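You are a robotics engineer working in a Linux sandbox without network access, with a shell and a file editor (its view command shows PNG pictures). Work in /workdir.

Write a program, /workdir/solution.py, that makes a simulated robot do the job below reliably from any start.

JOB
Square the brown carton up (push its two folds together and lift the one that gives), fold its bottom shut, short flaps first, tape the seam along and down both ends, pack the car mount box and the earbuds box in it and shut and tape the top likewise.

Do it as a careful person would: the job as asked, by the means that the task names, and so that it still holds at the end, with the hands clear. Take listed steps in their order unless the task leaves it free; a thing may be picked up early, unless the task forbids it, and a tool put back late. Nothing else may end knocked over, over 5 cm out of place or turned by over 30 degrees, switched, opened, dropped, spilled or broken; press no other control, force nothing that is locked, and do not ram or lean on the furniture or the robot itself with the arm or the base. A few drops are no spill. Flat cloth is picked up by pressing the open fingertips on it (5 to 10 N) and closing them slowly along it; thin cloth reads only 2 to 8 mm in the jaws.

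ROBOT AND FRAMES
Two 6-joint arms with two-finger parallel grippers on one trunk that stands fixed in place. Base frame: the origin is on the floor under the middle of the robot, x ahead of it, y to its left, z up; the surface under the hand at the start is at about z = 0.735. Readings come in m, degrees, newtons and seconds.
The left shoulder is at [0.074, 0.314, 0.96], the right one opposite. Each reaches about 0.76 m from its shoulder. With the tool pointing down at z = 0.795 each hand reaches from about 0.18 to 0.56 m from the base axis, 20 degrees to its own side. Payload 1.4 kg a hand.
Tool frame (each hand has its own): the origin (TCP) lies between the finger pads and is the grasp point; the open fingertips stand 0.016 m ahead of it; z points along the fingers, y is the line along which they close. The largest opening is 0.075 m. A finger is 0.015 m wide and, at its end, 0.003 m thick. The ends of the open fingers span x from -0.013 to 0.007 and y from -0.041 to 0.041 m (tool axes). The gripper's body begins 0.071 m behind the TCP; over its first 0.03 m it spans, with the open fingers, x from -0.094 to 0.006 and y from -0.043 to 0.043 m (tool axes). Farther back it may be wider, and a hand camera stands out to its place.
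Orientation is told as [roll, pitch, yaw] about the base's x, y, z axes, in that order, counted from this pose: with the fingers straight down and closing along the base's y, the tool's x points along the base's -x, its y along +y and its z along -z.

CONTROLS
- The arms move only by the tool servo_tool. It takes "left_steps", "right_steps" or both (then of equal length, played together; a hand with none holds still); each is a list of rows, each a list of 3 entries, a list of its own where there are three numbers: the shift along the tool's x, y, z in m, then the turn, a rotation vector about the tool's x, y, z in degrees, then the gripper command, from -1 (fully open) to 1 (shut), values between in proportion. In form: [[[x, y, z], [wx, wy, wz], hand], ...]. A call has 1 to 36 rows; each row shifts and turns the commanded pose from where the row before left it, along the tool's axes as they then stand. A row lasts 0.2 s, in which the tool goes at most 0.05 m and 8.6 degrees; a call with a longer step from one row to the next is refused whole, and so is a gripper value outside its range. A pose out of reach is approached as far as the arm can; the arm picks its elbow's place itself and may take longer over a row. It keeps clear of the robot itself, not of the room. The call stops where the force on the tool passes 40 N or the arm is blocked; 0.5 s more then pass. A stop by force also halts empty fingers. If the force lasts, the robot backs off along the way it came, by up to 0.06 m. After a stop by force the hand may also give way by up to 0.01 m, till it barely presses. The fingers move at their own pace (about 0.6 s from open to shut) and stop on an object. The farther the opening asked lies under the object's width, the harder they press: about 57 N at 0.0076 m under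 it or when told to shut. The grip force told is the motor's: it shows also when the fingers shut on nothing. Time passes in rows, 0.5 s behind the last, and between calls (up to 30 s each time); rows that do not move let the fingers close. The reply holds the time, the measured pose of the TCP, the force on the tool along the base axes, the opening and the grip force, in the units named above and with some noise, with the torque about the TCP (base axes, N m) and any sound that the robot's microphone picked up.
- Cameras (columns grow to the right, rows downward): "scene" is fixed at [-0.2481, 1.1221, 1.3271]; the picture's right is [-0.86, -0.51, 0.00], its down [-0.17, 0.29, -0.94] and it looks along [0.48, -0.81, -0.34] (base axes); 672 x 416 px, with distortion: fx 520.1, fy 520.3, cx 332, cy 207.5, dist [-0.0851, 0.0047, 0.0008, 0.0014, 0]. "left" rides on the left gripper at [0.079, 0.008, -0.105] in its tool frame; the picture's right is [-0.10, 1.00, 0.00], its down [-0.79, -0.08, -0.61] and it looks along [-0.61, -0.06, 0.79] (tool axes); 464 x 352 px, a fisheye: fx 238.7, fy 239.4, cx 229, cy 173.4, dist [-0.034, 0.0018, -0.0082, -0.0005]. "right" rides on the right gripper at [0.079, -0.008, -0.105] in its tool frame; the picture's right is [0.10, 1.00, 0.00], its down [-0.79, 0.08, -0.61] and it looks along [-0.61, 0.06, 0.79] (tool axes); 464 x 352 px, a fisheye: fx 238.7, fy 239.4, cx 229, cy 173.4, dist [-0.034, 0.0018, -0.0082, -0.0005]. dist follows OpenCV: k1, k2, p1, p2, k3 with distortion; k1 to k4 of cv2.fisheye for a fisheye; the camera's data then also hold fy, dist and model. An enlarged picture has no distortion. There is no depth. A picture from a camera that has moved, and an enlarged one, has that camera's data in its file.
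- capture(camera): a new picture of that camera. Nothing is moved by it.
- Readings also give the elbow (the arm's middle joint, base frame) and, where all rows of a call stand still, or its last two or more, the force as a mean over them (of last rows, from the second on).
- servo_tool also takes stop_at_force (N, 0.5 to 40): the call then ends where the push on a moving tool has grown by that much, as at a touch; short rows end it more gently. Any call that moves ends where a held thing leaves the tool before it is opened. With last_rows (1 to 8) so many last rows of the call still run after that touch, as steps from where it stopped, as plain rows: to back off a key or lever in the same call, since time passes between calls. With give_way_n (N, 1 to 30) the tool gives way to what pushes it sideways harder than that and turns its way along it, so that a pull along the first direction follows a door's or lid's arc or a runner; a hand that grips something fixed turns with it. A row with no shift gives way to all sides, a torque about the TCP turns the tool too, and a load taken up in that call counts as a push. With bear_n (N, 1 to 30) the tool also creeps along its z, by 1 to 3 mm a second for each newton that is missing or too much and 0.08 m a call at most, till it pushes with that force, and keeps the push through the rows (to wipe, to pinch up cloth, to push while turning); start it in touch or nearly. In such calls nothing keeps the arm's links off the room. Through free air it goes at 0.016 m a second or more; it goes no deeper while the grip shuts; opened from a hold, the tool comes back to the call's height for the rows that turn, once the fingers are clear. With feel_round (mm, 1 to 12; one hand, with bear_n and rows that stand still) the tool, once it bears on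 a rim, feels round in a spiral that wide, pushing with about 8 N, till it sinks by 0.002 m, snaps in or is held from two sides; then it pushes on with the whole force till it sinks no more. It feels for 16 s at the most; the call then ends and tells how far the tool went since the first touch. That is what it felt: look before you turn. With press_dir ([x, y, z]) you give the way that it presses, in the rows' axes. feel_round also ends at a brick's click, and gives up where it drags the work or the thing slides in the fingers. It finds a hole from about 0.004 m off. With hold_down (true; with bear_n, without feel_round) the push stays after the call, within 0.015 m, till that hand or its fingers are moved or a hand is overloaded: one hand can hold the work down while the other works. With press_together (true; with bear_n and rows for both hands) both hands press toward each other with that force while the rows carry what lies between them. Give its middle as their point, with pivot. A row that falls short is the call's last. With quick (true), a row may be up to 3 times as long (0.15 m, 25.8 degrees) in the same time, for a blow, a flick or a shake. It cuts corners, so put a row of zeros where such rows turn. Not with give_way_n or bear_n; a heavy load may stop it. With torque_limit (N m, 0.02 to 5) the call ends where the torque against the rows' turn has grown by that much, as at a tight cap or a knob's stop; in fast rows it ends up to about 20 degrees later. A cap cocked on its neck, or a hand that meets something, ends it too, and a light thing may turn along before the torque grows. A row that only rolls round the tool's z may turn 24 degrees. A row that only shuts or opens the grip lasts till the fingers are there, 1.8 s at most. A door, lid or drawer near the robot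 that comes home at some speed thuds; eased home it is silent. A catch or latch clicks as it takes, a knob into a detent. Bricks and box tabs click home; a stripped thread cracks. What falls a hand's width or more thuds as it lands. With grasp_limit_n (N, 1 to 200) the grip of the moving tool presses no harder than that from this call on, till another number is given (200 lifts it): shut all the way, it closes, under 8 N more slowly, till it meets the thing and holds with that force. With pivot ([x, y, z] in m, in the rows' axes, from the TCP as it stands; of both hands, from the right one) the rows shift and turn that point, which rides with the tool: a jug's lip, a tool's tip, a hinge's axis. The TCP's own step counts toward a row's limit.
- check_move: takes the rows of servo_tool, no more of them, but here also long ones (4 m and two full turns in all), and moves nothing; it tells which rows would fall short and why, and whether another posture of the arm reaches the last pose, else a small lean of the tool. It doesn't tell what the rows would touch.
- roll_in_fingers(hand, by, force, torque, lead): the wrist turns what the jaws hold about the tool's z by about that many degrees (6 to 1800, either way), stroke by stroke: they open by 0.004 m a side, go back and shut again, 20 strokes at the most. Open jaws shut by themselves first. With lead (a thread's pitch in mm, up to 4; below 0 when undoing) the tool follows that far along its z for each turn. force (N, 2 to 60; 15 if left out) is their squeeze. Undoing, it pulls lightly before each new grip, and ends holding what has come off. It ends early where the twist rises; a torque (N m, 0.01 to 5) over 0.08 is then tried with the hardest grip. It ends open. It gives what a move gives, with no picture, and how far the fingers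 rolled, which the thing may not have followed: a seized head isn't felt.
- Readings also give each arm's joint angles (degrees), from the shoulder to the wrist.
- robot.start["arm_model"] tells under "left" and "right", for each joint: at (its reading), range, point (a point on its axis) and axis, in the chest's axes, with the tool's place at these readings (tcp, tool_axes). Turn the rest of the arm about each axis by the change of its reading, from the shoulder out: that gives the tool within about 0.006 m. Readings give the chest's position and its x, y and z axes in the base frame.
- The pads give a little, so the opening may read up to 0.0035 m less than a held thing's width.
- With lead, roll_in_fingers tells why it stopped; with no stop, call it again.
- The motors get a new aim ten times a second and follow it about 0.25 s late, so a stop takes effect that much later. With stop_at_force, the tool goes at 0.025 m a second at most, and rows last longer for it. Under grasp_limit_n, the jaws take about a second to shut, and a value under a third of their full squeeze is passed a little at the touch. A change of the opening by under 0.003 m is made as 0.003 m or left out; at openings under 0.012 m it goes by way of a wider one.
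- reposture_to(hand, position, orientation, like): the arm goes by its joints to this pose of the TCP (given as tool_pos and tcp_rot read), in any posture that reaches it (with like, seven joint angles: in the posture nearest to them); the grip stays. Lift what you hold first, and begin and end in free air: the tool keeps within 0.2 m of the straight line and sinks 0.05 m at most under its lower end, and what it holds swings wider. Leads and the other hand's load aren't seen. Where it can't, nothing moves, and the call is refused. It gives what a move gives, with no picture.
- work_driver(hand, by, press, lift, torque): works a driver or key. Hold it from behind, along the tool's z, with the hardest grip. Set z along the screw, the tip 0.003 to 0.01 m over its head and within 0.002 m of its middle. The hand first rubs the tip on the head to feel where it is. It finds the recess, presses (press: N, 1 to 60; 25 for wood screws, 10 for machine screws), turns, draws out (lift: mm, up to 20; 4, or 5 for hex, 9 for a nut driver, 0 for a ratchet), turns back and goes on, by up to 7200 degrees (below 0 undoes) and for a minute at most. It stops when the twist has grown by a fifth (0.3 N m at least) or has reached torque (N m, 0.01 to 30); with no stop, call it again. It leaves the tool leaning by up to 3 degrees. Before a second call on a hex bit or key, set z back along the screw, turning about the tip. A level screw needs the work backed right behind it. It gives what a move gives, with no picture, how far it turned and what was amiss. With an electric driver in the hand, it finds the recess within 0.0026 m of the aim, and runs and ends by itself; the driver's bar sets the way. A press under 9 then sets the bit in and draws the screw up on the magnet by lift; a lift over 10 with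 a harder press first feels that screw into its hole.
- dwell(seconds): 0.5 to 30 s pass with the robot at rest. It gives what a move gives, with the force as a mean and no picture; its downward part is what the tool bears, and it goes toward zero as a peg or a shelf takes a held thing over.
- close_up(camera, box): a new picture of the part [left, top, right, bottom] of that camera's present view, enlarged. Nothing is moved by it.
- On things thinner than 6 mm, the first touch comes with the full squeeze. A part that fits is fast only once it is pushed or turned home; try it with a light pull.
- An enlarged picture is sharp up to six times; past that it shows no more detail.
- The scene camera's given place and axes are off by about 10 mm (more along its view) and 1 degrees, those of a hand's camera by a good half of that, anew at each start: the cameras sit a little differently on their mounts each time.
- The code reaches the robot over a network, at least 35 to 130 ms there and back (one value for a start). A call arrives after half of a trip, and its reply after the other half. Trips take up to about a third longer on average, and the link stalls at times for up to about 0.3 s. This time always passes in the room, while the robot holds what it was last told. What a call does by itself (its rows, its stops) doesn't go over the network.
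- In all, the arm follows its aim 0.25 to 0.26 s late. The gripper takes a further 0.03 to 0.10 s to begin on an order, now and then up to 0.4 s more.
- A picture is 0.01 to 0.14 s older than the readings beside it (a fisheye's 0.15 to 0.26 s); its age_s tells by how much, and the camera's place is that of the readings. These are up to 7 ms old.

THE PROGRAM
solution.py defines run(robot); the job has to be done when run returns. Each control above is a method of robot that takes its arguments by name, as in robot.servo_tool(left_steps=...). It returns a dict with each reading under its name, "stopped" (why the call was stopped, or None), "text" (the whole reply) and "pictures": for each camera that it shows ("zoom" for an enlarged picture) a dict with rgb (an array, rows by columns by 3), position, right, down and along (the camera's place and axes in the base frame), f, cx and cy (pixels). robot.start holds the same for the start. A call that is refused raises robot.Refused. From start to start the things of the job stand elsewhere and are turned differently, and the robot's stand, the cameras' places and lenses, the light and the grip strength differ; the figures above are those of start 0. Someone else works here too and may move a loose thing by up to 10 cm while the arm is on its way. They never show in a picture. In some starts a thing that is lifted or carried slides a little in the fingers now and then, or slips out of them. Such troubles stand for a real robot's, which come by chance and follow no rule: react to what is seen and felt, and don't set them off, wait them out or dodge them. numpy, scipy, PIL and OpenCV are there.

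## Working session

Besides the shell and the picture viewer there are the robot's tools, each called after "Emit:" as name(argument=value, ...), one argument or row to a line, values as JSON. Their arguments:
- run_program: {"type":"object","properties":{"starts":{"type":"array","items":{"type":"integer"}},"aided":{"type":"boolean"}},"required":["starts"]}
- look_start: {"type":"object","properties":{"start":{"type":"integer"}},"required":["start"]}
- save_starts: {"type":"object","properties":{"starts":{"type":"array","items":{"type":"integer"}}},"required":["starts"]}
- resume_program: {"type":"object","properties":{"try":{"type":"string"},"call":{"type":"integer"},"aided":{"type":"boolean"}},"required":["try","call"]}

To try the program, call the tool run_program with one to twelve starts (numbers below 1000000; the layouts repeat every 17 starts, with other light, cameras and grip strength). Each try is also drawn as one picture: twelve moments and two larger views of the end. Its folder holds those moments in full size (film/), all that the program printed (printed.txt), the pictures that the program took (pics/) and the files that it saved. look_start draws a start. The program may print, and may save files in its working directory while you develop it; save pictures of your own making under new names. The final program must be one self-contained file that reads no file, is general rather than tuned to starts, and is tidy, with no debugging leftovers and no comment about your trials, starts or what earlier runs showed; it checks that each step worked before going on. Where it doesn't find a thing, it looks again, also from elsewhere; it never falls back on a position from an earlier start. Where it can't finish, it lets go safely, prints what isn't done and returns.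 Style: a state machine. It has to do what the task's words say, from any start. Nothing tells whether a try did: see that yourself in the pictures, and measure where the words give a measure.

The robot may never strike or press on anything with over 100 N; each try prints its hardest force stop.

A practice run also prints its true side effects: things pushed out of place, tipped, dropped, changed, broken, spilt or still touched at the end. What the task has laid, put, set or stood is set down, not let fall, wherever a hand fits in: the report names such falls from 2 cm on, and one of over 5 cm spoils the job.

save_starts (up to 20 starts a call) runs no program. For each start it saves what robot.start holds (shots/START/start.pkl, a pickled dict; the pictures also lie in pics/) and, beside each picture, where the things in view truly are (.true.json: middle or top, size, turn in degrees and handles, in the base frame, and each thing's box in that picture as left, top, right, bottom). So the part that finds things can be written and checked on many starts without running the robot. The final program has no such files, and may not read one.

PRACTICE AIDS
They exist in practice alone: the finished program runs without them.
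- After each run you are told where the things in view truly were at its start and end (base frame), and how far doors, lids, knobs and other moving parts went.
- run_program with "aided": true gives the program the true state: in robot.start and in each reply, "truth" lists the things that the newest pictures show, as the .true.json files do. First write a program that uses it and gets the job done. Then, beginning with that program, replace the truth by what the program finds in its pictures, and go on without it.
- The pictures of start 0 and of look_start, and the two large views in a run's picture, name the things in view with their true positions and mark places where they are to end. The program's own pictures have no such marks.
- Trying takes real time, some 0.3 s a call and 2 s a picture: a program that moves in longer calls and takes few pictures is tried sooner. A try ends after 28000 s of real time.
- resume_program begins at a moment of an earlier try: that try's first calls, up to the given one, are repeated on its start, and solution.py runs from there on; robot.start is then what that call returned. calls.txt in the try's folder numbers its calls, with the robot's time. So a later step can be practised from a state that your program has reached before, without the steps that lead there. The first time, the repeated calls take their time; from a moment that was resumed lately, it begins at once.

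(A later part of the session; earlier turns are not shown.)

```bash
cd /workdir && sed -n 1,520p p/40_job.py
```

```text
# ---------------------------------------------------------------- the job

REST = (0, 5, 100, 70, 90, 0)
SURVEY = (((0, 5, 100, 70, 90, 0), (12, 15, 95, 39, 66, -70)),
          ((-15, -5, 141, 24, 53, -23), (37, -1, 106, 53, 109, 30)),
          ((2, 18, 93, 53, 44, -29), (7, -7, 141, 15, 52, -26)),
          ((14, 39, 50, 71, 45, 58), (-3, -7, 127, 62, 55, -91)),
          ((26, -5, 131, 22, 74, 22), (-10, 35, 89, 69, 49, 17)),
          ((35, -12, 123, 43, 61, -47), (0, 5, 100, 70, 90, 0)))
SWEEP = (REST, (-35, 0, 110, 55, 90, 0), (35, 0, 110, 55, 90, 0), (0, -15, 130, 25, 90, 0),
         (20, 3, 104, 84, 90, 0), (-35, 3, 104, 84, 90, 0))
# How far from its last place a thing is looked for.
NEAR, FAR, ANYWHERE = (.12, .12, 40), (.2, .26, 90), (.26, .4, 175)
MIDDLE = vec(.425, 0, -90)      # where the standing carton is worked on
CAMERA = vec(.079, 0, -.105)
GUN, FLIPPED_GUN, UPENDED_GUN = 'tape gun', 'upside-down tape gun', 'tape gun on its roll'
STANCES = {GUN: np.eye(3), FLIPPED_GUN: turn(X * 180), UPENDED_GUN: turn(-Y * 20.5) @ turn(-X * 90)}
GUN_REST = vec(.39, -.44, 55)       # here the right hand can take the gun either way round
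ROLLER, ROLLER_RADIUS = vec(.2235, -.034, 0), .012
WIDTHS = {GUN: .023, FLIPPED_GUN: .023, 'car mount box': .054, 'earbuds box': .054}      # as the jaws read them
GRIP_DEPTH = .026
# For packing: how far behind its middle a box is gripped, the hand's pitch, and the box's offset in the carton.
PACKING = {'car mount box': (.03, 6, -.008), 'earbuds box': (.02, 0, -.01)}

# The pose of a held thing's own axes in the tool's, and where and how it shows in the hand's camera.
Held = namedtuple('Held', 'name at axes mask pattern')


def alike(seen, place, distance, angle):
    """Whether a thing was seen, and so near to this place (x, y, yaw)."""
    return seen is not None and norm((seen - place)[:2]) < distance and abs(wrap(seen[2] - place[2])) < angle


class Job:
    """The state machine. Each state does one step, checks it, and names the state to come."""

    def __init__(self, robot):
        self.body = Body(robot)
        self.eyes = Eyes(self.body)
        self.left, self.right = self.arms = self.body.arms
        self.board = self.bench = self.carton = self.gun_home = None
        self.places = {}        # (x, y, yaw) of the boxes and the gun
        self.held = {arm: None for arm in self.arms}
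        self.packed, self.ends_taped = [], 0

    # ------------------------------------------------------------ looking

    def viewpoint(self, arm, target, azimuth, slope):
        """The pose with the camera on the target that looks most nearly this way and is easy to reach."""
        for swing, dip, distance in itertools.product((0, 15, -15, -30), (0, -8, 8, -16), (.38, .33, .44)):
            way = heading(-arm.side * (azimuth + swing)) * cos(slope + dip) - UP * sin(slope + dip)
            view = Goal(target - way * distance, rpy(0, slope + dip - 72, atan2(way[1], way[0])), OPEN, at=CAMERA)
            if arm.ease(view) > 8 and view.p[1] * arm.side > .15:
                return view
        return arm.posture(REST, OPEN)

    def look(self, target, azimuth, slope=48, arms=None):
        arms = arms or self.arms
        self.body.fly({arm: self.viewpoint(arm, target, azimuth, slope) for arm in arms})
        self.views = [self.eyes.take(arm) for arm in arms]

    def find_carton(self, *stances, arms=None):
        """Looks for the carton as it was last known, or as one of the stances given; first near
        its place, then from other sides and all over the table."""
        stances, best = stances or [self.carton], (0, None)
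        for azimuth, spans in ((60, NEAR), (80, NEAR), (40, FAR), (70, FAR)):
            self.look(stances[0].centre + UP * .02, azimuth, arms=arms)
            best = max(best, self.match(stances, spans), key=lambda found: found[0])
            if best[0] > .55:
                self.carton = best[1]
                return self.carton
        raise Trouble('the carton is not seen as it should stand')

    def match(self, stances, spans):
        """The share of the edges shown for the stance that suits the last views best, and that stance."""
        found = []
        for stance in stances:
            x, quality = self.eyes.locate(self.views, lambda *x: Carton(*x, *stance[4:]).blocks(), stance[:4],
                                          [.01 if stance.shear < 5 else 8], spans)
            found.append((quality, Carton(*x, *stance[4:])))
            if quality > .8:
                break
        return max(found, key=lambda match: match[0])

    def on_carton(self, middle, spans):
        """What the last views show of a patch, given from the carton's top toward the left, away and up."""
        carton = self.carton
        points = carton.top + grid(middle, spans, [.005] * 3) @ vec(carton.left, carton.away, UP)
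        return visible(self.views, points, carton.blocks())

    def taped(self, along, up, spans):
        """Whether a patch in line with the seam is redder than the card beside it."""
        strip, *bare = (self.on_carton((along, across, up), spans) @ (2, 1, 0) for across in (0, -.05, .05))
        bare = np.concatenate(bare)
        return len(strip) > 0 and len(bare) > 0 and np.mean(strip > np.median(bare) + .035) > .85

    def strip_shows(self):
        """Whether tape is seen down the right end and along the seam to beyond its middle."""
        seam = self.taped(-.04, CARD, (.06, .01, 0))
        for azimuth in (85, 70, 50):
            self.look(self.carton.top, azimuth, 34, [self.right])
            seam = seam or self.taped(-.04, CARD, (.06, .01, 0))
            if seam and self.taped(-HALF_LENGTH - .002, -.022, (0, .01, .01)):
                return True
        return False

    def holds(self, name):
        """Looks down into the open carton: whether the box's colour shows there, lighter than the card."""
        carton, arm, box = self.carton, self.left, BOXES[name]
        self.rest(self.right)
        self.body.fly({arm: Goal(level(carton.top + carton.left * .02) + UP * .96, carton.leaning(arm, 0, 20), OPEN)})
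        points = grid(UP * (self.load_top() + box.size[2]), (.1, .07, 0), [.004] * 3) @ vec(carton.left, carton.away, UP)
        features, trusted = self.eyes.take(arm).look_at(level(carton.top) + points[None])
        light = features[..., 2] > np.median(features[..., 2][trusted])
        return (likeness(features, box.colour) * light * trusted).sum() * .004 ** 2 > .05 * box.size[:2].prod()

    def load_top(self):
        return BOARD_TOP + CARD + sum(BOXES[name].size[2] for name in self.packed)

    def floor(self, points):
        """The height of the board or the table under each point; nan off the table."""
        x, y, _ = ((np.atleast_2d(points) - vec(*self.board[:2], 0)) @ turn(UP * self.board[2])).T
        table = np.where((abs(x - .15) < .41) & (abs(y) < .58), BOARD_TOP - .006, np.nan)
        return np.where((abs(x) < .23) & (abs(y) < .49), BOARD_TOP, table)

    def origin(self, name, place):
        """The middle of a box's foot, or of the gun's handle."""
        floor = np.nan_to_num(self.floor(vec(*place[:2], 0))[0], nan=BOARD_TOP)
        return vec(*place[:2], floor if name in BOXES else BOARD_TOP + .029)

    @staticmethod
    def axes(name, place):
        return turn(UP * place[2]) @ STANCES.get(name, np.eye(3))

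    def sight(self, name, views, guess, spans):
        """How far beyond doubt a box or the gun shows in these views, and its place. Looked for
        near its last place, it has most likely stayed there."""
        def gun(x, y, yaw, z):
            return gun_blocks(vec(x, y, z), self.axes(name, (x, y, yaw)))

        height = self.origin(name, guess)[2]
        if name in BOXES:
            place, quality = self.eyes.locate_box(views, BOXES[name], height, guess, spans)
            stayed, match = find_print(views[0], BOXES[name], grid(guess, (.012, .012, 12), (.004, .004, 6)), height)
        else:
            place, quality = self.eyes.locate(views, gun, (*guess, height), [.008], spans)
            _, match, stayed = self.eyes.settle(views, gun, (*guess, height), [.008])
        sureness = quality - (.48 if name in BOXES else .6)
        if spans is NEAR and match > max(.4, quality - .2):
            sureness, place = match - .4, stayed
        return sureness, vec(*place[:2], wrap(place[2]))

    def spot(self, name, views, guess, spans):
        """The thing's place, or None."""
        sureness, place = self.sight(name, views, guess, spans)
        return place if sureness > 0 else None

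    def sweep(self, arm):
        """Yields views all over this arm's side of the table."""
        for q in SWEEP:
            self.body.fly({arm: arm.posture(q, OPEN)})
            yield self.eyes.take(arm)
        self.rest(arm)

    def search_box(self, name):
        views = []
        for view in self.sweep(self.left):
            views.append(view)
            self.places[name] = self.spot(name, views, (.42, .3, 0), ANYWHERE)
            if self.places[name] is not None:
                return
        raise Trouble(f'the {name} is not found')

    def search_gun(self):
        """Names the stance in which the gun is found. A glimpse of it is followed by a straight look."""
        def likeliest(views, *where):
            return max(((*self.sight(name, views, *where), name) for name in STANCES), key=lambda sight: sight[0])

        for arm in self.right, self.left:
            for view in self.sweep(arm):
                sureness, place, _ = likeliest([view], (.42, .3 * arm.side, 0), ANYWHERE)
                if sureness > -.2:
                    x, y, _ = target = self.origin(GUN, place) + heading(place[2]) * .07
                    self.look(target, arm.side * atan2(arm.shoulder[1] - y, x), 62, [arm])
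                    sureness, place, name = likeliest(self.views, place, (.1, .1, 175))
                    if sureness > -.08:
                        self.places[name] = place
                        return name
        raise Trouble('the tape gun is not found')

    # ------------------------------------------------------------ picking and placing

    def ease(self, arm, *holds):
        """The arm's ease in coming down to these holds; less where the hand comes near the board or the carton."""
        goals = [backed(hold, distance) for hold in holds for distance in (0, .11)]
        points = np.concatenate([goal.p + (np.r_[HAND, PALM] - goal.at) @ goal.R.T for goal in goals])
        room = min(points[:, 2].min() - BOARD_TOP, self.carton.distance(points) if self.carton.standing else np.inf)
        return min(arm.ease(*goals), (room - .01) * 600)

    def approach(self, arm, name, holds, aside):
        """Comes down over a thing, this far aside, and looks at it on the way. Gives the easiest
        of holds(place), or None if the thing is not where it was."""
        def easiest():
            now = arm.pose()[1]
            hold = max(holds(self.places[name]), key=lambda goal: self.ease(arm, goal) + 6 * (norm(rotvec(goal.R @ now.T)) < 45))
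            if self.ease(arm, hold) < -5.5:
                raise Trouble(f'the {name} cannot be taken where it is')
            return hold

        if self.places[name] is None:
            raise Trouble(f'the {name} is not seen where it was')
        for height in (.11, .07, .038):
            place, hold = self.places[name], easiest()
            self.body.reach({arm: backed(hold._replace(p=hold.p + hold.R[:, 0] * aside), height)}, .25, height == .11)
            seen = self.places[name] = self.spot(name, [self.eyes.take(arm)], place, NEAR)
            if not alike(seen, place, .018, 12):
                self.body.move({arm: backed(hold, .11)})
                return None
        return easiest()

    def pick(self, arm, name, holds):
        hold = next(filter(None, (self.approach(arm, name, holds, aside) for aside in (0, 0, .02, -.02))), None)
        if hold is None:
            raise Trouble(f'the {name} does not stay where it is seen')
        self.body.reach({arm: [backed(hold, .032), hold]}, .06)
        self.body.grip(arm, SHUT, 6, grasp_limit_n=30 if name in BOXES else 200)
        if abs(arm.opening - WIDTHS[name]) > .007:
            self.body.grip(arm, OPEN, grasp_limit_n=200)
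            self.body.move({arm: backed(hold, .11)})
            raise Trouble(f'the {name} was missed')
        (p, R), place = arm.pose(ZERO), self.places[name]
        axes = R @ hold.R.T @ self.axes(name, place)
        origin, view = self.origin(name, place), self.eyes.take(arm)
        mask = view.covered(box_blocks(BOXES[name], origin, axes) if name in BOXES else gun_blocks(origin, axes))
        self.held[arm] = Held(name, R.T @ (origin - p) * vec(1, 0, 1), R.T @ axes, mask, view.pattern(mask))
        self.weigh(arm)

    def check_hold(self, arm):
        """Looks whether what is held still sits in the fingers as it was taken. Gives the view past it."""
        held, view = self.held[arm], self.eyes.take(arm)
        if view.pattern(held.mask) @ held.pattern < .2:
            raise Trouble(f'the {held.name} has slid in the fingers')
        view.hidden |= cv2.dilate(np.uint8(held.mask), np.ones((9, 9), np.uint8))
        return view

    def weigh(self, arm):
        held = self.held[arm]
        arm.weight = 0
        if held:
            arm.weight, centre = (BOXES[held.name].weight, ZERO) if held.name in BOXES else (4.1, vec(.12, .01, 0))
            arm.weight_at = held.at + held.axes @ centre

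    def lose(self, arm):
        """The hand no longer bears its thing, which has to be seen before its place is known."""
        self.places[self.held[arm].name] = self.held[arm] = None
        self.weigh(arm)

    def carried(self, arm, p, axes, push=ZERO, at=ZERO):
        """The goal that brings the point `at` of the held thing to p, and its axes to `axes`."""
        held = self.held[arm]
        return Goal(p, axes @ held.axes.T, SHUT, push, held.at + held.axes @ at)

    def resting(self, arm, place):
        name = self.held[arm].name
        return self.carried(arm, self.origin(name, place), self.axes(name, place))

    def let_go(self, arm, goal):
        """Lowers what is held the last bit, till it stands, and opens the hand."""
        self.body.move({arm: raised(goal, .02)}, .1)
        self.body.move({arm: goal}, .04)
        self.lose(arm)
        self.body.move({arm: goal._replace(push=-UP)}, .04)
        self.body.grip(arm, OPEN, grasp_limit_n=200)

    def put(self, arm, place):
        """Sets down what is held, and looks whether it stands where it should."""
        name, goal = self.held[arm].name, self.resting(arm, place)
        self.body.move({arm: backed(goal, .07)}, .15)
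        self.let_go(arm, goal)
        self.body.move({arm: backed(goal, .11)._replace(grip=OPEN)})
        seen = self.places[name] = self.spot(name, [self.eyes.take(arm)], place, NEAR)
        if not alike(seen, place, .028, 18):
            raise Trouble(f'the {name} is not where it was put')

    def shift(self, arm, place):
        """Moves what was just picked to another place on the table."""
        p, R = arm.pose()
        self.body.move({arm: [Goal(p + UP * .02, R), backed(Goal(p + UP * .02, R), .06)]})
        self.put(arm, place)

    def box_holds(self, name, place, back, pitch):
        p = self.origin(name, place) + UP * (BOXES[name].size[2] - GRIP_DEPTH)
        return [Goal(p - heading(yaw) * back, rpy(0, pitch, yaw), OPEN) for yaw in (place[2], place[2] + 180)]

    def gun_hold(self, name, place, nose, lean, tilt=0):
        """A grip of the handle with the gun's nose toward the tool's x (1) or away from it (-1).
        The hand leans along the handle and tilts across it."""
        axes = turn(UP * place[2])
        return Goal(self.origin(name, place) + axes[:, 0] * (.03 if name == GUN else .015),
                    axes @ turn(X * tilt) @ np.diag([nose, -nose, -1]) @ turn(Y * lean * nose), OPEN, at=ZERO)

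    def pick_gun(self, arm, name, *grip):
        self.pick(arm, name, lambda place: [self.gun_hold(name, place, *grip)])

    def grip_for(self, arm, name, target):
        """The grip that is easiest in taking the gun from its place to another."""
        def merit(grip):
            ease = min(self.ease(arm, *[self.gun_hold(name, end, *grip) for end in (place, target)]),
                       arm.ease(self.gun_hold(name, midway, *grip)) + 10)
            return min(ease, 0) - abs(grip[2]) / 12, ease

        place = self.places[name]
        midway = vec(*(place + target)[:2] / 2, place[2] + wrap(target[2] - place[2]) / 2)
        return max(itertools.product((-1, 1), (10, 20, 30, 40), (0, 12, -12, 24, -24)), key=merit)

    def carry_gun(self, name, target):
        arm = self.right
        self.pick_gun(arm, name, *self.grip_for(arm, name, target))
        if self.gun_home is None:
            self.gun_home = self.places[name]
        self.shift(arm, target)
        self.rest(arm)

    def move_gun(self, target):
        self.rest(*self.arms)
        if self.places[GUN] is None:
            self.find_gun()
        if abs(self.places[GUN][2]) > 105:      # the wrist does not turn it round in one go
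            yaw = 80 * np.sign(self.places[GUN][2])
            self.carry_gun(GUN, vec(.43, -.39, yaw) - heading(yaw) * .09)
        self.carry_gun(GUN, target)

    def find_gun(self):
        """A gun that has slipped out of the hand may lie anywhere and anyhow. It is brought to the
        right hand's side, the right way up."""
        name = None
        for _ in range(5):
            name = name or self.search_gun()
            arm = self.left if self.places[name][1] > 0 else self.right
            if name == UPENDED_GUN:
                name = self.tip_gun_over(arm)
            elif arm is self.left:
                self.pass_gun(name)
            elif name == FLIPPED_GUN:
                name = self.upend_gun()
            else:
                return
            self.rest(*self.arms)
        raise Trouble('the tape gun does not come to lie the right way up')

    def pass_gun(self, name):
        """The left hand carries the gun over the carton, to where both hands reach it."""
        arm, target = self.left, vec(max(.26, self.board[0] - .25), -.165, -72)
        self.body.fly({self.right: self.right.posture((-50, 0, 110, 55, 90, 0))})
        self.pick_gun(arm, name, *self.grip_for(arm, name, target))
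        route = [arm.above(self.resting(arm, place), .23)._replace(grip=None)
                 for place in (self.places[name], (.33, .22, 20), (.3, -.05, -35), target)]
        self.body.move({arm: [raised(self.resting(arm, self.places[name]), .02), *route]})
        self.put(arm, target)
        self.body.move({arm: route[:0:-1]})

    def upend_gun(self):
        """Stands the upside-down gun on its roll, with the hand level."""
        arm = self.right
        self.carry_gun(FLIPPED_GUN, vec(.42, -.33, -100))
        self.pick_gun(arm, FLIPPED_GUN, 1, 20)
        standing = self.carried(arm, vec(.55, -.37, BOARD_TOP + .097), turn(UP * -112) @ turn(Y * 10) @ turn(-X * 90))
        self.body.move({arm: raised(self.resting(arm, self.places[FLIPPED_GUN]), .1)})
        self.body.fly({arm: raised(standing, .06)})
        self.let_go(arm, standing)
        clear = backed(standing, .06)._replace(grip=OPEN)
        self.body.move({arm: [clear, raised(clear, .12)]}, .05)

    def tip_gun_over(self, arm):
        """A fingertip lays the gun that stands on its roll on its side."""
        place = self.places[UPENDED_GUN]
        spot, face = self.origin(GUN, place) + heading(place[2]) * .106 + UP * .055, heading(place[2] + 90)
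        before, after = arm.pointing(spot + face * .048), arm.pointing(spot - face * .025)
        self.body.fly({arm: arm.above(before, .1)})
        self.body.reach({arm: before})
        self.body.move({arm: after}, .04)
        self.body.move({arm: arm.above(before, .1)})

    def rest(self, *arms):
        self.body.fly({arm: arm.posture(REST) for arm in arms})

    # ------------------------------------------------------------ states: making room

    def survey(self):
        views = []
        for pair in SURVEY:
            self.body.fly({arm: arm.posture(q, OPEN) for arm, q in zip(self.arms, pair)})
            views += [self.eyes.take(arm) for arm in self.arms]
        flat, self.board, quality = self.eyes.calibrate(views)
        if quality < .5:
            raise Trouble('the flat carton and the board are not seen clearly')
        self.carton = Carton(*flat, 2.0, False, UNFOLDED, UNFOLDED)
        self.right.wall = self.board[1] - .6
        self.bench = vec(.435, np.clip(self.board[1], -.135, -.085) + .11, 0)
        for name in BOXES:
            self.places[name] = self.spot(name, views[0::2], (.42, .17, 0), (.25, .3, 175))
        self.places[GUN] = self.spot(GUN, views[1::2], (.38, -.56, 10), (.2, .27, 60))
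        return 'make_room'

    def outline(self, name, place, margin):
        corners = grid(ZERO, np.r_[BOXES[name].size[:2] / 2 + margin, 0], np.r_[BOXES[name].size[:2] / 2 + margin, 1])
        return moved(corners, np.array([place]))[0]

    def in_the_way(self, name, place, margin=0):
        x, y, _ = (self.outline(name, place, margin) - self.bench).T
        return ((abs(x) < .16) & (y < .2)).any()

    def box_ease(self, name, place, back, pitch):
        return max(self.ease(self.left, hold) for hold in self.box_holds(name, place, back, pitch))

    def packable(self, name, place):
        return self.box_ease(name, place, *PACKING[name][:2])

    def parking_place(self, name):
        """The nearest level, free place out of the way from which a box can be packed, and the hand's
        pitch for taking it there."""
        now = self.places[name]
        pitches = {pitch: self.box_ease(name, now, 0, pitch) for pitch in (15, 0, -12, -24, -36)}
        wanted = min(8, max(pitches.values()))
        places = sorted(grid((.4, .27, 15), (.2, .21, 75), (.02, .01, 30)), key=lambda place: norm((place - now)[:2]))
        for (apart, margin), place in itertools.product(((.125, 8), (.1, 5), (.09, 0)), places):
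            if (np.ptp(self.floor(self.outline(name, place, .008))) == 0 and not self.in_the_way(name, place, .01)
                    and all(norm((place - self.places[other])[:2]) > apart for other in {*BOXES} - {name, *self.packed})
                    and self.packable(name, place) > margin):
                ease, pitch = max((min(ease, self.box_ease(name, place, 0, pitch)), pitch) for pitch, ease in pitches.items())
                if ease >= wanted:
                    return place, pitch
        raise Trouble(f'there is no room for the {name}')

    def park(self, name):
        """Moves a box aside if it would be hit, or could not be taken as packing needs."""
        arm, (margin, ease) = self.left, (-.02, -2) if self.ends_taped else (0, 4)
        if self.in_the_way(name, self.places[name], margin) or self.packable(name, self.places[name]) < ease:
            place, pitch = self.parking_place(name)
            self.pick(arm, name, lambda place: self.box_holds(name, place, 0, pitch))
            self.shift(arm, max((place, place + (0, 0, 180)), key=lambda way: arm.ease(self.resting(arm, way))))

    def make_room(self):
        names = [name for name in BOXES if name not in self.packed]
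        for name in names:
            if self.places[name] is None:
                self.search_box(name)
        for name in names:
            self.park(name)
        return 'pack' if self.ends_taped else 'place_flat'

    def slide(self, step, handle):
        """Two fingertips press on the flat carton, `handle` to either side of its middle, and slide it
        by a step (x, y, yaw)."""
        carton = self.carton
        heights = {arm: BOARD_TOP + 2 * CARD for arm in self.arms}

        def spot(arm, share):
            middle = level(carton.centre + step * share) + UP * heights[arm]
            return middle + turn(UP * step[2] * share) @ handle * arm.side

        def finger(arm, share, force=0, drag=0):
            ahead = unit(spot(arm, share + .01) - spot(arm, share))
            return arm.pointing(spot(arm, share), push=ahead * drag - UP * force)

        self.body.fly({arm: raised(finger(arm, 0), .06) for arm in self.arms})
        self.body.move({arm: [raised(finger(arm, 0), .005), finger(arm, 0, 5)] for arm in self.arms}, .1)
        heights = {arm: arm.pose()[0][2] - .002 for arm in self.arms}
        self.body.move({arm: [finger(arm, share, 6, 3.6) for share in np.linspace(0, 1, 7)] for arm in self.arms}, .07)
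        self.body.insist([{arm: finger(arm, 1, 6, 3.6) for arm in self.arms}], .04)
        self.body.move({arm: [finger(arm, 1, force) for force in (6, 4, 2, 1, 0)] + [raised(finger(arm, 1), .06)]
                        for arm in self.arms})
        self.carton = Carton(*(step + carton[:3]), *carton[3:])

    def place_flat(self):
        """Slides the flat carton to where both hands reach it well."""
        for _ in range(7):
            flat = self.find_carton()
            step = vec(self.bench[0], self.bench[1] - .11, -90) - flat[:3]
            if (abs(step) < (.018, .02, 7)).all():
                return 'square'
            if abs(step[2]) > 20:       # its corners swing wide, and must stay clear of what is behind the board
                step[0] = min(step[0], self.board[0] + .025 - flat.x)
            step *= min(1, 45 / (abs(step[2]) + 1), .15 / norm(step[:2]))
            way = heading(90 - step[2] / 2)
            self.slide(step, way / max(abs(way @ flat.left) / .165, abs(way @ flat.away) / .1, 1 / .145))
        raise Trouble('the flat carton does not slide into place')

    # ------------------------------------------------------------ states: squaring up

    def square(self):
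        """Pushes the two folds together and lifts the right one, till the walls lean the other way.
        They only give when pushed at the height of their hinges. With the hands resting on the
        board, the fingers' lean and gap put a tip just there."""
        carton, left, right = self.carton, self.left, self.right
        u, yaw = carton.left, carton.yaw + 90

        def finger(arm, p, push=ZERO, lean=40):
            return Goal(p, rpy(-lean, 0, yaw), SHUT, push) if arm is left else Goal(p, rpy(35, 0, yaw), gap(.01), push)

        def diagonal(shear):
            """From the left fold to the right one."""
            return UP * WIDTH * sin(shear) - u * (LENGTH + WIDTH * cos(shear))

        def squeeze(reach, force, lean=40):
            push = unit(reach) * force
            return {left: finger(left, stop, level(push) * .8 - UP * 3, lean), right: finger(right, stop + reach, -push)}

        def span():
            return norm(left.pose()[0] - right.pose()[0])

        first = diagonal(carton.shear)
        beside = {arm: level(carton.centre - (first / 2 - u * off) * arm.side) + UP * BOARD_TOP
                  for arm, off in ((left, .018), (right, .026))}
        self.body.fly({arm: finger(arm, p + UP * (.075 + first[2])) for arm, p in beside.items()})
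        self.body.move({arm: finger(arm, p + UP * .02) for arm, p in beside.items()})
        self.body.move({arm: finger(arm, p - UP * .002, -UP * 3) for arm, p in beside.items()}, .03)
        stop, start = left.pose()[0] - UP * .002, right.pose()[0] + UP * max(0, first[2] - .016)
```

```bash
cd /workdir && sed -n 521,1030p p/40_job.py
```

```text
        self.body.move({left: finger(left, stop, -u * 2 - UP * 3),
                        right: [finger(right, start + UP * .002), finger(right, start + UP * .002 + u * .04, u)]}, .04)
        start = vec(*right.pose()[0][:2], start[2])
        self.body.move({right: [finger(right, start, u * force - UP * 3 * (first[2] < .016)) for force in (1, 4)]}, .04)
        stop, shut = vec(*left.pose()[0][:2], stop[2]), span()
        for force in (6, 7.5, 9, 11, 13, 15.5, 18, 21):
            tilt = max(min(force * 2.5 - 9, 15), atan2(first[2], -first @ u))
            self.body.move(squeeze((UP * sin(tilt) - u * cos(tilt)) * shut, force), .05)
            if span() < shut - .012 - force * .0006:
                break
        else:
            self.body.move(in_turn(*[squeeze(unit(first) * shut, force) for force in (7, 0)]), .05)
            raise Trouble('the carton does not open')
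        self.body.move(in_turn(*[squeeze(diagonal(shear), force, lean) for shear, force, lean in (
            (50, 9, 40), (70, 7, 40), (90, 6, 44), (105, 5, 51), (120, 5, 58)) if shear > carton.shear + 15]), .07)
        self.body.wait(10)
        self.body.move(in_turn(squeeze(diagonal(100), 2, 58), squeeze(diagonal(80) * 1.07, 0, 58)), .08)
        self.body.move({left: Goal(stop + u * .08 + UP * .14, rpy(-40, -10, yaw)),
                        right: finger(right, stop + diagonal(75) + UP * .09)})
        x, y, _ = stop - u * .005 + diagonal(70) / 2
        self.carton = carton._replace(x=x, y=y, shear=70)
        return 'ease_creases'

    def ease_creases(self):
        """Leans the walls far over for a while, so that they spring back to square."""
        carton = self.find_carton(*[self.carton._replace(shear=shear) for shear in (80, 65, 50)])
        u, arm = carton.left, self.right
        floor = carton.centre - WIDTH / 2 * (UP * sin(carton.shear) - u * cos(carton.shear))

        def finger(angle, force, lift=0):
            p = floor - u * (.03 + WIDTH * cos(angle)) + UP * (WIDTH * sin(angle) + CARD + lift)
            return Goal(p, rpy(15, -12, carton.yaw + 90), SHUT, -UP * force)

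        self.body.fly({self.left: self.left.posture(REST), arm: finger(carton.shear, 0, .05)})
        self.body.move({arm: [finger(carton.shear, 0), finger(carton.shear, 4), finger(100, 4.5),
                              finger(117, 4.5), finger(137, 6)]}, .06)
        self.body.wait(15)
        self.body.move({arm: [finger(115, 1.5), finger(100, 0), finger(90, 0, .015)]}, .04)
        self.body.move({arm: finger(90, 0, .07)})
        x, y, _ = floor
        carton = self.find_carton(*[carton._replace(x=x, y=y, shear=shear) for shear in (90, 75, 55)])
        if carton.shear < 85:
            raise Trouble('the carton does not stay square')
        return 'tip_up'

    def tip_up(self):
        """Pinches the upper flap on the robot's side and stands the carton on its other end."""
        carton, arm = self.carton, self.right
        shut = carton.near == FOLDED
        depth, hang, foot, aside = ((HEIGHT / 2 + CARD, 60, self.bench[0] - .06, .005) if shut else
                                    (HEIGHT / 2 + FLAP, 50, self.bench[0] - .09, self.bench[1] - .035))

        def pinch(tilt, edge, bend, lift, grip, swing=40, short=0):
            """`edge` is where the lower edge of the other end stands."""
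            axes = turn(UP * (carton.yaw + 90) * (1 - tilt / 90)) @ turn(Y * tilt)
            centre = vec(edge, carton.y if tilt < 46 else aside - short * (not shut), BOARD_TOP + lift) + turn(Y * tilt) @ vec(-depth, 0, .078)
            way, normal = axes @ vec(-cos(bend), 0, -sin(bend)), axes @ vec(-sin(bend), 0, cos(bend))
            return Goal(centre + axes @ vec(-.051, 0, .0765) + way * .048,
                        frame(-way * cos(swing) + axes[:, 1] * sin(swing), y=-normal), grip, at=ZERO)

        edge = carton.x + depth
        hold = pinch(0, edge, -22, -.004, OPEN, 30)
        behind = hold._replace(p=hold.p - hold.R[:, 2] * .06)
        self.body.fly({self.left: self.left.posture(REST), arm: raised(behind, .05)})
        self.body.move({arm: raised(behind, -.02)})
        self.body.move({arm: [raised(hold, -.012), hold]}, .075)
        self.body.grip(arm, SHUT, 5)
        self.body.move({arm: [pinch(20, edge - .025, -18, -.005, SHUT), pinch(45, foot + .08, -15, .004, SHUT),
                              pinch(hang, foot, -15, .006, SHUT, short=.02), pinch(hang, foot, -15, -.018, SHUT, short=.02),
                              pinch(72, foot, -5, -.016, SHUT)]}, .07)
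        self.body.grip(arm, .45, 3)
        upright = pinch(92, foot, 12, -.005, .45)
        self.body.move({arm: [pinch(82, foot, 5, -.005, .45), upright]}, .05)
        self.body.grip(arm, OPEN, 3)
        self.body.move({arm: upright._replace(p=upright.p - upright.R[:, 2] * .08 + UP * .01, grip=OPEN)})
        standing = Carton(self.bench[0], aside + .025, -90, 94, True, UNFOLDED, carton.near)
        if not self.find_carton(standing, carton).standing:
            raise Trouble('the carton did not come to stand')
        return 'pack' if shut else 'true_up'

    def true_up(self):
        """In standing up, the carton goes out of square. The left hand pinches the near flap while
        the right one pushes the right end till it is square again."""
        carton, left, right = self.aligned(), self.left, self.right

        def side(shear):
            """From the near wall to the far one."""
            return WIDTH * (carton.left * cos(shear) + carton.away * sin(shear))

        def finger(shear, off, force=0):
            p = near - carton.left * (HALF_LENGTH + off) + side(shear) * .78 + UP * .05
            return Goal(p, carton.leaning(right, 35, 20), SHUT, carton.left * force)

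        near = carton.top - side(carton.shear) / 2
        pinch = Goal(near + carton.left * .025 + UP * .052, carton.leaning(left, 30), OPEN, at=ZERO)
        clear = {left: backed(pinch, .065), right: raised(finger(carton.shear, .035), .05)}
        self.body.fly(clear)
        self.body.reach({left: pinch, right: finger(carton.shear, .03)})
        self.body.grip(left, SHUT, 5)
        self.body.move({right: [finger(carton.shear, .004), finger(87, .004, 1.5), finger(carton.shear, .03)]}, .04)
        self.body.grip(left, OPEN)
        self.body.move(clear)
        if self.find_carton(carton._replace(shear=89)).shear > 94:
            raise Trouble('the standing carton does not stay square')
        return 'fold_short_flaps'

    # ------------------------------------------------------------ states: shutting an opening

    def fold_short_flaps(self):
        """Presses them far down into the carton, so that they spring back to level."""
        carton = self.aligned()

        def hinge(arm):
            return carton.left * arm.side * .112 - UP * .004, carton.left * arm.side

        def finger(arm, fold, moment=0, off=.006):
            """Coming out again, the hands keep further apart."""
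            radius, spread = (.045, 5) if fold and not moment else (.05, 0)
            p, normal = carton.on_flap(*hinge(arm), fold, radius, off)
            inward = np.interp(fold, (0, 60, 110, 128, 143), (35, 30, 24, 22, 19)) + spread
            return Goal(p, carton.leaning(arm, inward, np.interp(fold, (0, 110), (15, 10))), SHUT, -normal * moment / radius)

        def folds():
            return [carton.fold_at(*hinge(arm), arm.pose()[0]) for arm in self.arms]

        self.body.fly({arm: raised(finger(arm, 0, off=.035), .06) for arm in self.arms})
        self.body.move({arm: finger(arm, 0, off=.035) for arm in self.arms})
        self.body.move({arm: [finger(arm, 0)] + [finger(arm, fold, .35) for fold in (20, 45, 70, 90)]
                        for arm in self.arms}, .06)
        if min(folds()) > 60:
            self.body.move({arm: [finger(arm, fold, .35) for fold in (110, 128, 143)] for arm in self.arms}, .06)
            self.body.wait(10)
        deepest = min(folds())
        self.body.move({arm: [finger(arm, fold, off=off) for fold, off in ((135, .006), (110, .01), (85, .02), (60, .04))
                              if fold < deepest] + [raised(finger(arm, 0, off=.02), .06)] for arm in self.arms}, .12)
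        if deepest < 135:
            raise Trouble('the short flaps do not go down')
        self.find_carton(carton._replace(near=SHORT_IN, shear=92))
        return 'fold_long_flaps'

    def fold_long_flaps(self):
        """The right hand draws the far flap down while the left one braces the carton, and then
        holds the carton by that flap while the left one pushes the near flap down."""
        carton, left, right = self.aligned(), self.left, self.right

        def hinge(arm):
            return -carton.away * arm.side * .0765, -carton.away * arm.side

        def finger(arm, fold, force=0, off=.005):
            p, normal = carton.on_flap(*hinge(arm), fold, np.interp(fold, (0, 36, 72, 90), (.059, .061, .052, .056)), off)
            forward = np.interp(fold, (0, 90), (22, 4) if arm is right else (-10, 0))
            return Goal(p + carton.left * arm.side * .022, carton.leaning(arm, 45, forward), SHUT, -normal * force)

        def brace(push, off=.004):
            p = carton.on_flap(*hinge(left), 0, -.008, off)[0]
            return Goal(p - carton.left * .03, carton.leaning(left, 38, 32), SHUT, -level(push))

        def anchor(push):
            return Goal(pinned, carton.leaning(right, 36), SHUT, -UP * 8.5 - level(push) * .75)

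        def fold(arm, other, hold):
            def stage(*flap):
                return {arm: finger(arm, *flap), other: hold(finger(arm, *flap).push)}

            self.body.move(stage(first[arm], 1), .06)
            self.body.insist([stage(angle, force * min(1, (angle - first[arm]) / 18)) for angle, force in (
                (18, 6), (36, 6), (54, 6.5), (72, 7.5), (90, 10)) if angle > first[arm]], .05)
            miss = arm.pose()[0] - finger(arm, 90).p
            return -.02 < miss[2] < .008 and norm(miss) < .035

        first = {right: carton.near[0], left: carton.near[2]}
        self.body.fly({left: raised(brace(ZERO, .045), .1), right: raised(finger(right, first[right], off=.035), .04)})
        self.body.reach({left: brace(ZERO, .025), right: finger(right, first[right], off=.03)})
        away = [brace(ZERO, .03), raised(brace(ZERO, .045), .1)]
        if fold(right, left, brace):
            pinned = right.pose()[0]
            self.body.move({left: [brace(ZERO, .03), finger(left, 0, off=.035), finger(left, first[left], off=.03)],
                            right: anchor(ZERO)})
            if fold(left, right, anchor):
                self.body.wait(8)
            away = [finger(left, 70, off=.01), raised(finger(left, 50, off=.035), .05)]
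        self.body.move({left: away, right: [finger(right, 70, off=.01), raised(finger(right, 50, off=.035), .05)]}, .1)
        if min(self.find_long_flaps()) < 30:
            raise Trouble('the long flaps do not go down')
        return 'tape' if self.gun_home is not None else 'turn_gun'

    def find_long_flaps(self):
        folds = itertools.product((53, 32, 5), (97,), (53, 32, 5), (97,))
        return self.find_carton(*[self.carton._replace(near=near) for near in folds]).near[::2]

    def turn_gun(self):
        """The gun can only be taken the wrong way round where it lies, so it is first laid down turned."""
        self.move_gun(GUN_REST)
        return 'tape'

    def holding(self, lift, force, opening):
        """The left hand's open fingers on the two long flaps."""
        carton = self.carton
        return Goal(carton.top + carton.left * .05 + UP * (.004 + lift), carton.leaning(self.left, 38), gap(opening),
                    -UP * force)

    def tape(self):
        """Runs a strip up the right end and along the seam, while the left hand holds the flaps down."""
        carton, (left, right) = self.aligned(), self.arms
        self.body.fly({left: backed(self.holding(.06, 0, .07), .04)})
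        self.body.move({left: [self.holding(.05, 0, .07), self.holding(.03, 0, .07), self.holding(.015, 6, .06),
                               self.holding(0, 15, .045)]}, .07)
        if left.pose()[0][2] > carton.top[2] + .016:
            raise Trouble('the long flaps do not lie down')
        seen = self.find_carton(carton._replace(near=FOLDED), arms=[right])
        if alike(vec(*seen[:3]), carton[:3], .02, 8):       # one hand's view counts for less than that of both
            self.carton = Carton(*np.average([carton[:3], seen[:3]], 0, (2, 1)), *seen[3:])
        self.rest(right)
        self.pick_gun(right, GUN, 1, 25)
        self.body.move({right: raised(self.resting(right, self.places[GUN]), .1)})
        self.run_strip()
        self.lay_gun_down()
        self.find_carton(self.carton, self.carton._replace(near=SPRUNG))
        if not self.strip_shows():
            raise Trouble('the tape has not stuck')
        return self.after_taping()

    def after_taping(self):
        self.ends_taped += 1
        if self.ends_taped % 2:
            return 'spin'
        return 'return_gun' if self.packed else 'turn_over'

    def gun_upright(self, p, lean, push=ZERO):
        """The goal with the roller at p; the lean is the handle's, toward the left."""
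        u = self.carton.left
        return self.carried(self.right, p, frame(cross(UP, u), x=-UP * cos(lean) - u * sin(lean)), push, ROLLER)

    def gun_aloft(self):
        return self.gun_upright(vec(.44, -.27, .93), -45)

    def run_strip(self):
        left, right = self.arms
        carton, r = self.carton, ROLLER_RADIUS
        corner = carton.top + UP * CARD / 2 - carton.left * HALF_LENGTH
        axes, fix = np.stack([carton.left, UP, carton.away], 1), vec(0, 0, 0)

        def roll(along, up, lean, press=(0, 0), speed=.06, slack=.03):
            """One move of the roller, counted from the corner. What it is off by, where it does not
            press, is taken out in the next. Gives where it has got to."""
            aim, free = vec(along, up, 0), vec(*press, 0) == 0
            goal = self.gun_upright(corner + axes @ (aim + fix * free), lean, axes[:, :2] @ press)
            self.body.move({right: goal}, speed)
            reached = (right.pose(goal.at)[0] - corner) @ axes
            fix[:] = np.clip(fix + .6 * (aim - reached), -.025, .025) * free
            if norm(aim - reached) > slack:
                raise Trouble('the roller has left its way')
            return reached

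        self.body.fly({right: self.gun_aloft()})
        self.check_hold(right)
        roll(-.05, -.045, -42, speed=.15)
        roll(-.025, -.048, -42)
        self.body.sounds = ''
        for up in (-.048, -.031, -.015, -.002):
            roll(-r, up, -42, (4.5, 0), slack=.05)
        if not any(roll(-.008, r + .004, -38, (1, 0))[1] > r - .002 for _ in range(4)):
            raise Trouble('the roller does not get over the edge')
        if not any(roll(.008, r + .002, -27)[0] > .004 for _ in range(4)):
            raise Trouble('the roller does not get over the edge')
        roll(.016, r, -20, (0, -3))
        for along in (.04, .068, .095):
            roll(along, r, -15, (0, -6))
        self.body.move({left: [self.holding(0, 0, .045), self.holding(.06, 0, .045)]}, .1)
        self.body.fly({left: left.posture((-20, 5, 100, 70, 90, 0))})
        for along in (.13, .17, .2, .22):
            roll(along, r, -15, (0, -6.5))
        unrolled = 'rip' in self.body.sounds
        roll(.222, r, -20, (0, -1))
        for along, up, lean in ((.25, r, -30), (.275, .016, -38), (.3, .028, -46), (.325, .028, -48), (.345, .01, -52)):
            if unrolled and 'snap' not in self.body.sounds:
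                roll(along, up, lean, (0, -1), slack=.08)
        self.body.move({right: [self.gun_upright(corner + axes @ (along, .08, 0), -35) for along in (.27, 0)]}, .2)
        self.body.move({right: self.gun_aloft()}, .2)

    def lay_gun_down(self):
        self.body.fly({self.right: raised(self.resting(self.right, GUN_REST), .1)})
        self.put(self.right, GUN_REST)
        self.rest(self.right)

    def spin(self):
        """Turns the carton end for end."""
        self.bring_round(MIDDLE + (0, 0, 180))
        self.carton = self.carton._replace(yaw=self.carton.yaw - 180)
        return 'tape'

    def aligned(self, place=MIDDLE, aside=.068):
        """The standing carton, brought back to this place if it has strayed."""
        if (abs(place - self.carton[:3]) > (.038, aside, 14)).any():
            self.bring_round(place, aside * .75)
        return self.carton

    def bring_round(self, place, aside=.05):
        """Turns the carton bit by bit, and shifts it as it turns, till it has this x, y and yaw."""
        for _ in range(9):
            x, y, to_go = place - self.carton[:3]
            if abs(x) < .028 and abs(y) < aside and abs(to_go) < 7:
                return
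            self.twist(np.clip(to_go, -62, 62) if abs(to_go) >= 7 else -40, vec(x, y, 0))
        raise Trouble('the carton does not turn round')

    def twist(self, angle, shift):
        """Two fingertips on opposite walls turn the standing carton, and shift it as far as that allows."""
        carton, sense, choices = self.carton, np.sign(angle), []
        for wall in range(4):
            out = turn(UP * 90 * wall) @ carton.away
            depth, lever = (HALF_LENGTH, .04) if wall % 2 else (HALF_WIDTH, .07)
            spot = out * depth + cross(UP, out) * sense * lever
            room = 137 - (atan2(spot[1], spot[0] * sense) - 25) % 360       # for the arms to stay side by side
            if room > 15:
                stages, end = self.pegs(sense * min(abs(angle), room), shift, spot + UP * FLAP * (carton.near[wall] < 20), out, lever)
                choices.append((min(-2, *(arm.ease(stage[arm]) for stage in stages for arm in self.arms)), room, stages, end))
        _, _, (before, *stages, after), end = max(choices, key=lambda choice: choice[:2])
        self.body.fly({arm: raised(goal, .055) for arm, goal in before.items()})
        self.body.reach(before)
        self.body.move(in_turn(*stages), .06)
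        self.body.move({arm: [goal, raised(goal, .055)] for arm, goal in after.items()})
        self.find_carton(end)

    def pegs(self, angle, shift, spot, out, lever):
        """The stages of a twist with the left fingertip at this spot of a wall's rim, and the carton after it."""
        def stage(k, off=0):
            turned = turn(UP * angle * k / 8)
            return {arm: arm.against(middles[k] + UP * spot[2] + turned @ level(spot + out * off) * arm.side,
                                     turned @ out * arm.side, 0 if off else 1) for arm in self.arms}

        carton = self.carton
        middles, most = [carton.top], abs(angle) * lever * .0012
        for share in np.linspace(0, 1, 9)[1:]:
            way = turn(UP * angle * share) @ out
            middles.append(middles[-1] + way * np.clip(way @ (carton.top + shift - middles[-1]), -most, most))
        return [stage(0, .018), *map(stage, range(9)), stage(8, .018)], Carton(*middles[-1][:2], carton.yaw + angle, *carton[3:])

    # ------------------------------------------------------------ states: turning over and packing

    def turn_over(self):
        """Two fingertips on the end walls make an axle, on which the carton swings onto its side.
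        They only hold there with the hands nearly level."""
        carton = self.aligned()
        lying = Carton(self.bench[0] + .025, .02, -90, 90, False, FOLDED, UNFOLDED)
        axle = carton.centre - carton.away * .046 + UP * .002

        def clamp(arm, slant, p, stance, force=7, off=.004):
            inward = -stance.left * arm.side
            axes = frame(inward * cos(slant) + stance.away * sin(slant) - UP * .2, x=stance.away - UP * .5)
            return Goal(p - inward * (HALF_LENGTH + off), axes, SHUT, inward * force)

        def rolled(tilt, lift=0):
            return vec(lying.x - .127, lying.y, BOARD_TOP + lift) + turn(Y * tilt) @ vec(-.125, 0, .129), lying

        def go(*stages, speed=.04):
            self.body.move({arm: [clamp(arm, slants[arm], *stage) for stage in stages] for arm in self.arms}, speed)

        slants = {arm: max(range(14, 34, 3), key=lambda slant: arm.ease(
            clamp(arm, slant, axle, carton, 0, .025), clamp(arm, slant, *rolled(60)))) for arm in self.arms}
        self.body.fly({arm: clamp(arm, slants[arm], axle + UP * .1, carton, 0, .03) for arm in self.arms})
        self.body.reach({arm: clamp(arm, slants[arm], axle, carton, 0, .025) for arm in self.arms})
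        go((axle, carton, 0), (axle, carton), (axle + vec(.02, 0, .035), carton), (axle + vec(.025, 0, .06), carton))
        go(rolled(60, .01), rolled(70), rolled(80, -.002), rolled(90, -.005), (*rolled(90, -.005), 0))
        go((*rolled(90), 0, .025), (*rolled(90, .12), 0, .035), speed=.15)
        if self.find_carton(lying, carton).standing:
            raise Trouble('the carton did not tip over')
        return 'tip_up'

    def pack(self):
        """Sets the next box down across the middle of the carton, clear of the short flaps' swing."""
        arm, name = self.left, list(BOXES)[len(self.packed)]
        back, pitch, offset = PACKING[name]
        self.aligned(MIDDLE + (-.02, .018, 0), .036)
        self.rest(*self.arms)
        self.park(name)
        self.pick(arm, name, lambda place: self.box_holds(name, place, back, pitch))
        floor, (p, R) = self.load_top(), arm.pose()

        def inside(foot, tilt, offset=offset):
            carton = self.carton
            return self.carried(arm, level(carton.centre + carton.away * offset) + UP * foot,
                                turn(-carton.left * tilt) @ frame(UP, x=carton.away * -np.sign(self.held[arm].axes[0, 0])))

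        self.body.move({arm: Goal(p + UP * .1, R)})
        self.body.fly({arm: inside(.97, 16 + pitch)._replace(p=vec(.36, .25, .97))})
        self.check_hold(arm)
        self.body.reach({arm: inside(.97, 16 + pitch, 0)})
        self.views = [self.check_hold(arm)]
        quality, carton = self.match([self.carton], NEAR)
        if quality < .55 or not alike(vec(*carton[:3]), self.carton[:3], .03, 10):
            raise Trouble('the carton is not under the box')
        self.carton = carton
        self.body.reach({arm: [inside(.96, 15 + pitch, .006), inside(.9, 8 + pitch, .004)]}, .1)
        self.body.reach({arm: [inside(.85, 5 + pitch / 2), inside(floor + .035, 1)]}, .1)
        self.let_go(arm, inside(floor, 0))
        self.body.move({arm: [Goal(level(carton.centre - carton.away * .034) + UP * height, rpy(0, -tilt, carton.yaw + 90), gap(.07))
                              for height, tilt in ((.86, 0), (.96, 14))]})
        packed = self.holds(name)
        self.find_carton()
        if not packed:
            raise Trouble(f'the {name} is not in the carton')
        return self.after_packing(name)

    def after_packing(self, name):
        self.packed.append(name)
        self.rest(self.left)
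        return 'pack' if len(self.packed) < len(BOXES) else 'fold_short_flaps'

    def return_gun(self):
        self.move_gun(self.gun_home)
        return None

    # ------------------------------------------------------------ the machine

    def lift_clear(self, arm):
        """Eases the hand's push, and draws it back and up."""
        here = Goal(*arm.pose(), SHUT if self.held[arm] else min(arm.grip, gap(.012)))
        self.body.move({arm: here}, .05)
        back = backed(here, 0 if self.held[arm] else .045)
        self.body.move({arm: [back, arm.above(back, np.clip(.98 - back.p[2], .02, .22))]}, .1)

    def free_hands(self):
        """Puts down what the hands hold, and brings them to rest."""
        for arm in self.arms:
            if self.held[arm]:
                name = self.held[arm].name
                place = self.places[name]
                self.body.fly({arm: arm.above(self.resting(arm, place), .2 if name in BOXES else .1)})
                self.put(arm, place)
        self.body.fly({arm: arm.posture(REST, OPEN) for arm in self.arms})
        for arm in self.arms:
            self.body.anchor(arm)

    def make_safe(self):
        """Whether the hands could be emptied."""
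        for _ in range(3):
            for arm in self.arms:
                self.attempt(self.lift_clear, arm)
            if not self.attempt(self.free_hands):
                break
        return not any(self.held.values())

    def take_stock(self, state):
        """Looks how things stand after a step has failed, and names the state that suits that."""
        known = self.carton
        if state in ('survey', 'make_room', 'turn_gun', 'return_gun'):
            return state
        if state in ('place_flat', 'square', 'ease_creases', 'tip_up', 'true_up') and not self.ends_taped:
            carton = self.find_carton(known, *[known._replace(standing=standing, shear=shear) for standing, shear in (
                (False, 2), (False, 30), (False, 60), (False, 90), (True, 94), (True, 110))])
            return ('true_up' if carton.standing else 'place_flat' if carton.shear < 12 else
                    'square' if carton.shear < 45 else 'ease_creases' if carton.shear < 85 else 'tip_up')
        if state in ('turn_over', 'tip_up'):
            carton = self.find_carton(known, *[Carton(*known[:4], *stance) for stance in (
                (True, FOLDED, UNFOLDED), (False, FOLDED, UNFOLDED), (True, UNFOLDED, FOLDED))])
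            return 'tip_up' if not carton.standing else 'turn_over' if carton.near == FOLDED else 'pack'
        if state == 'fold_short_flaps':
            self.find_carton(*[known._replace(near=(0, one, 0, other)) for one, other in itertools.product((97, 50, 0), repeat=2)])
            return state
        if state == 'fold_long_flaps':
            return state if max(self.find_long_flaps()) > 20 else 'fold_short_flaps'
        if state == 'tape':
            if not alike(self.places[GUN], GUN_REST, .028, 18):
                self.move_gun(GUN_REST)
            self.find_carton(known._replace(near=FOLDED), known._replace(near=SPRUNG))
            return self.after_taping() if self.strip_shows() else state
        self.find_carton()
        if state == 'pack':
            name = list(BOXES)[len(self.packed)]
            return self.after_packing(name) if self.places[name] is None and self.holds(name) else 'make_room'
        return state

    def attempt(self, step, *arguments):
        """What a step gives, or the trouble that it ran into."""
        try:
            return step(*arguments)
        except (Trouble, self.body.robot.Refused) as trouble:
            for arm in self.arms:
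                if self.held[arm] and arm.opening < WIDTHS[self.held[arm].name] - .012:
                    self.lose(arm)
            return Trouble(str(trouble))

    def run(self, state='survey'):
        failures = Counter()
        while state:
            outcome = self.attempt(getattr(self, state))
            while isinstance(outcome, Trouble):
                print(f'{state}: {outcome}')
                failures[state, self.ends_taped] += 1
                if not self.make_safe() or failures[state, self.ends_taped] > 5:
                    return self.give_up(state)
                outcome = self.attempt(self.take_stock, state)
            state = outcome

    def give_up(self, state):
        if self.gun_home is not None and state != 'return_gun':
            if isinstance(self.attempt(self.return_gun), Trouble):
                self.make_safe()
        print(f'Not done: stuck at "{state}", with {self.ends_taped} of 4 seam ends taped and '
              f'{len(self.packed)} of {len(BOXES)} boxes packed.')


def run(robot):
    Job(robot).run()
```

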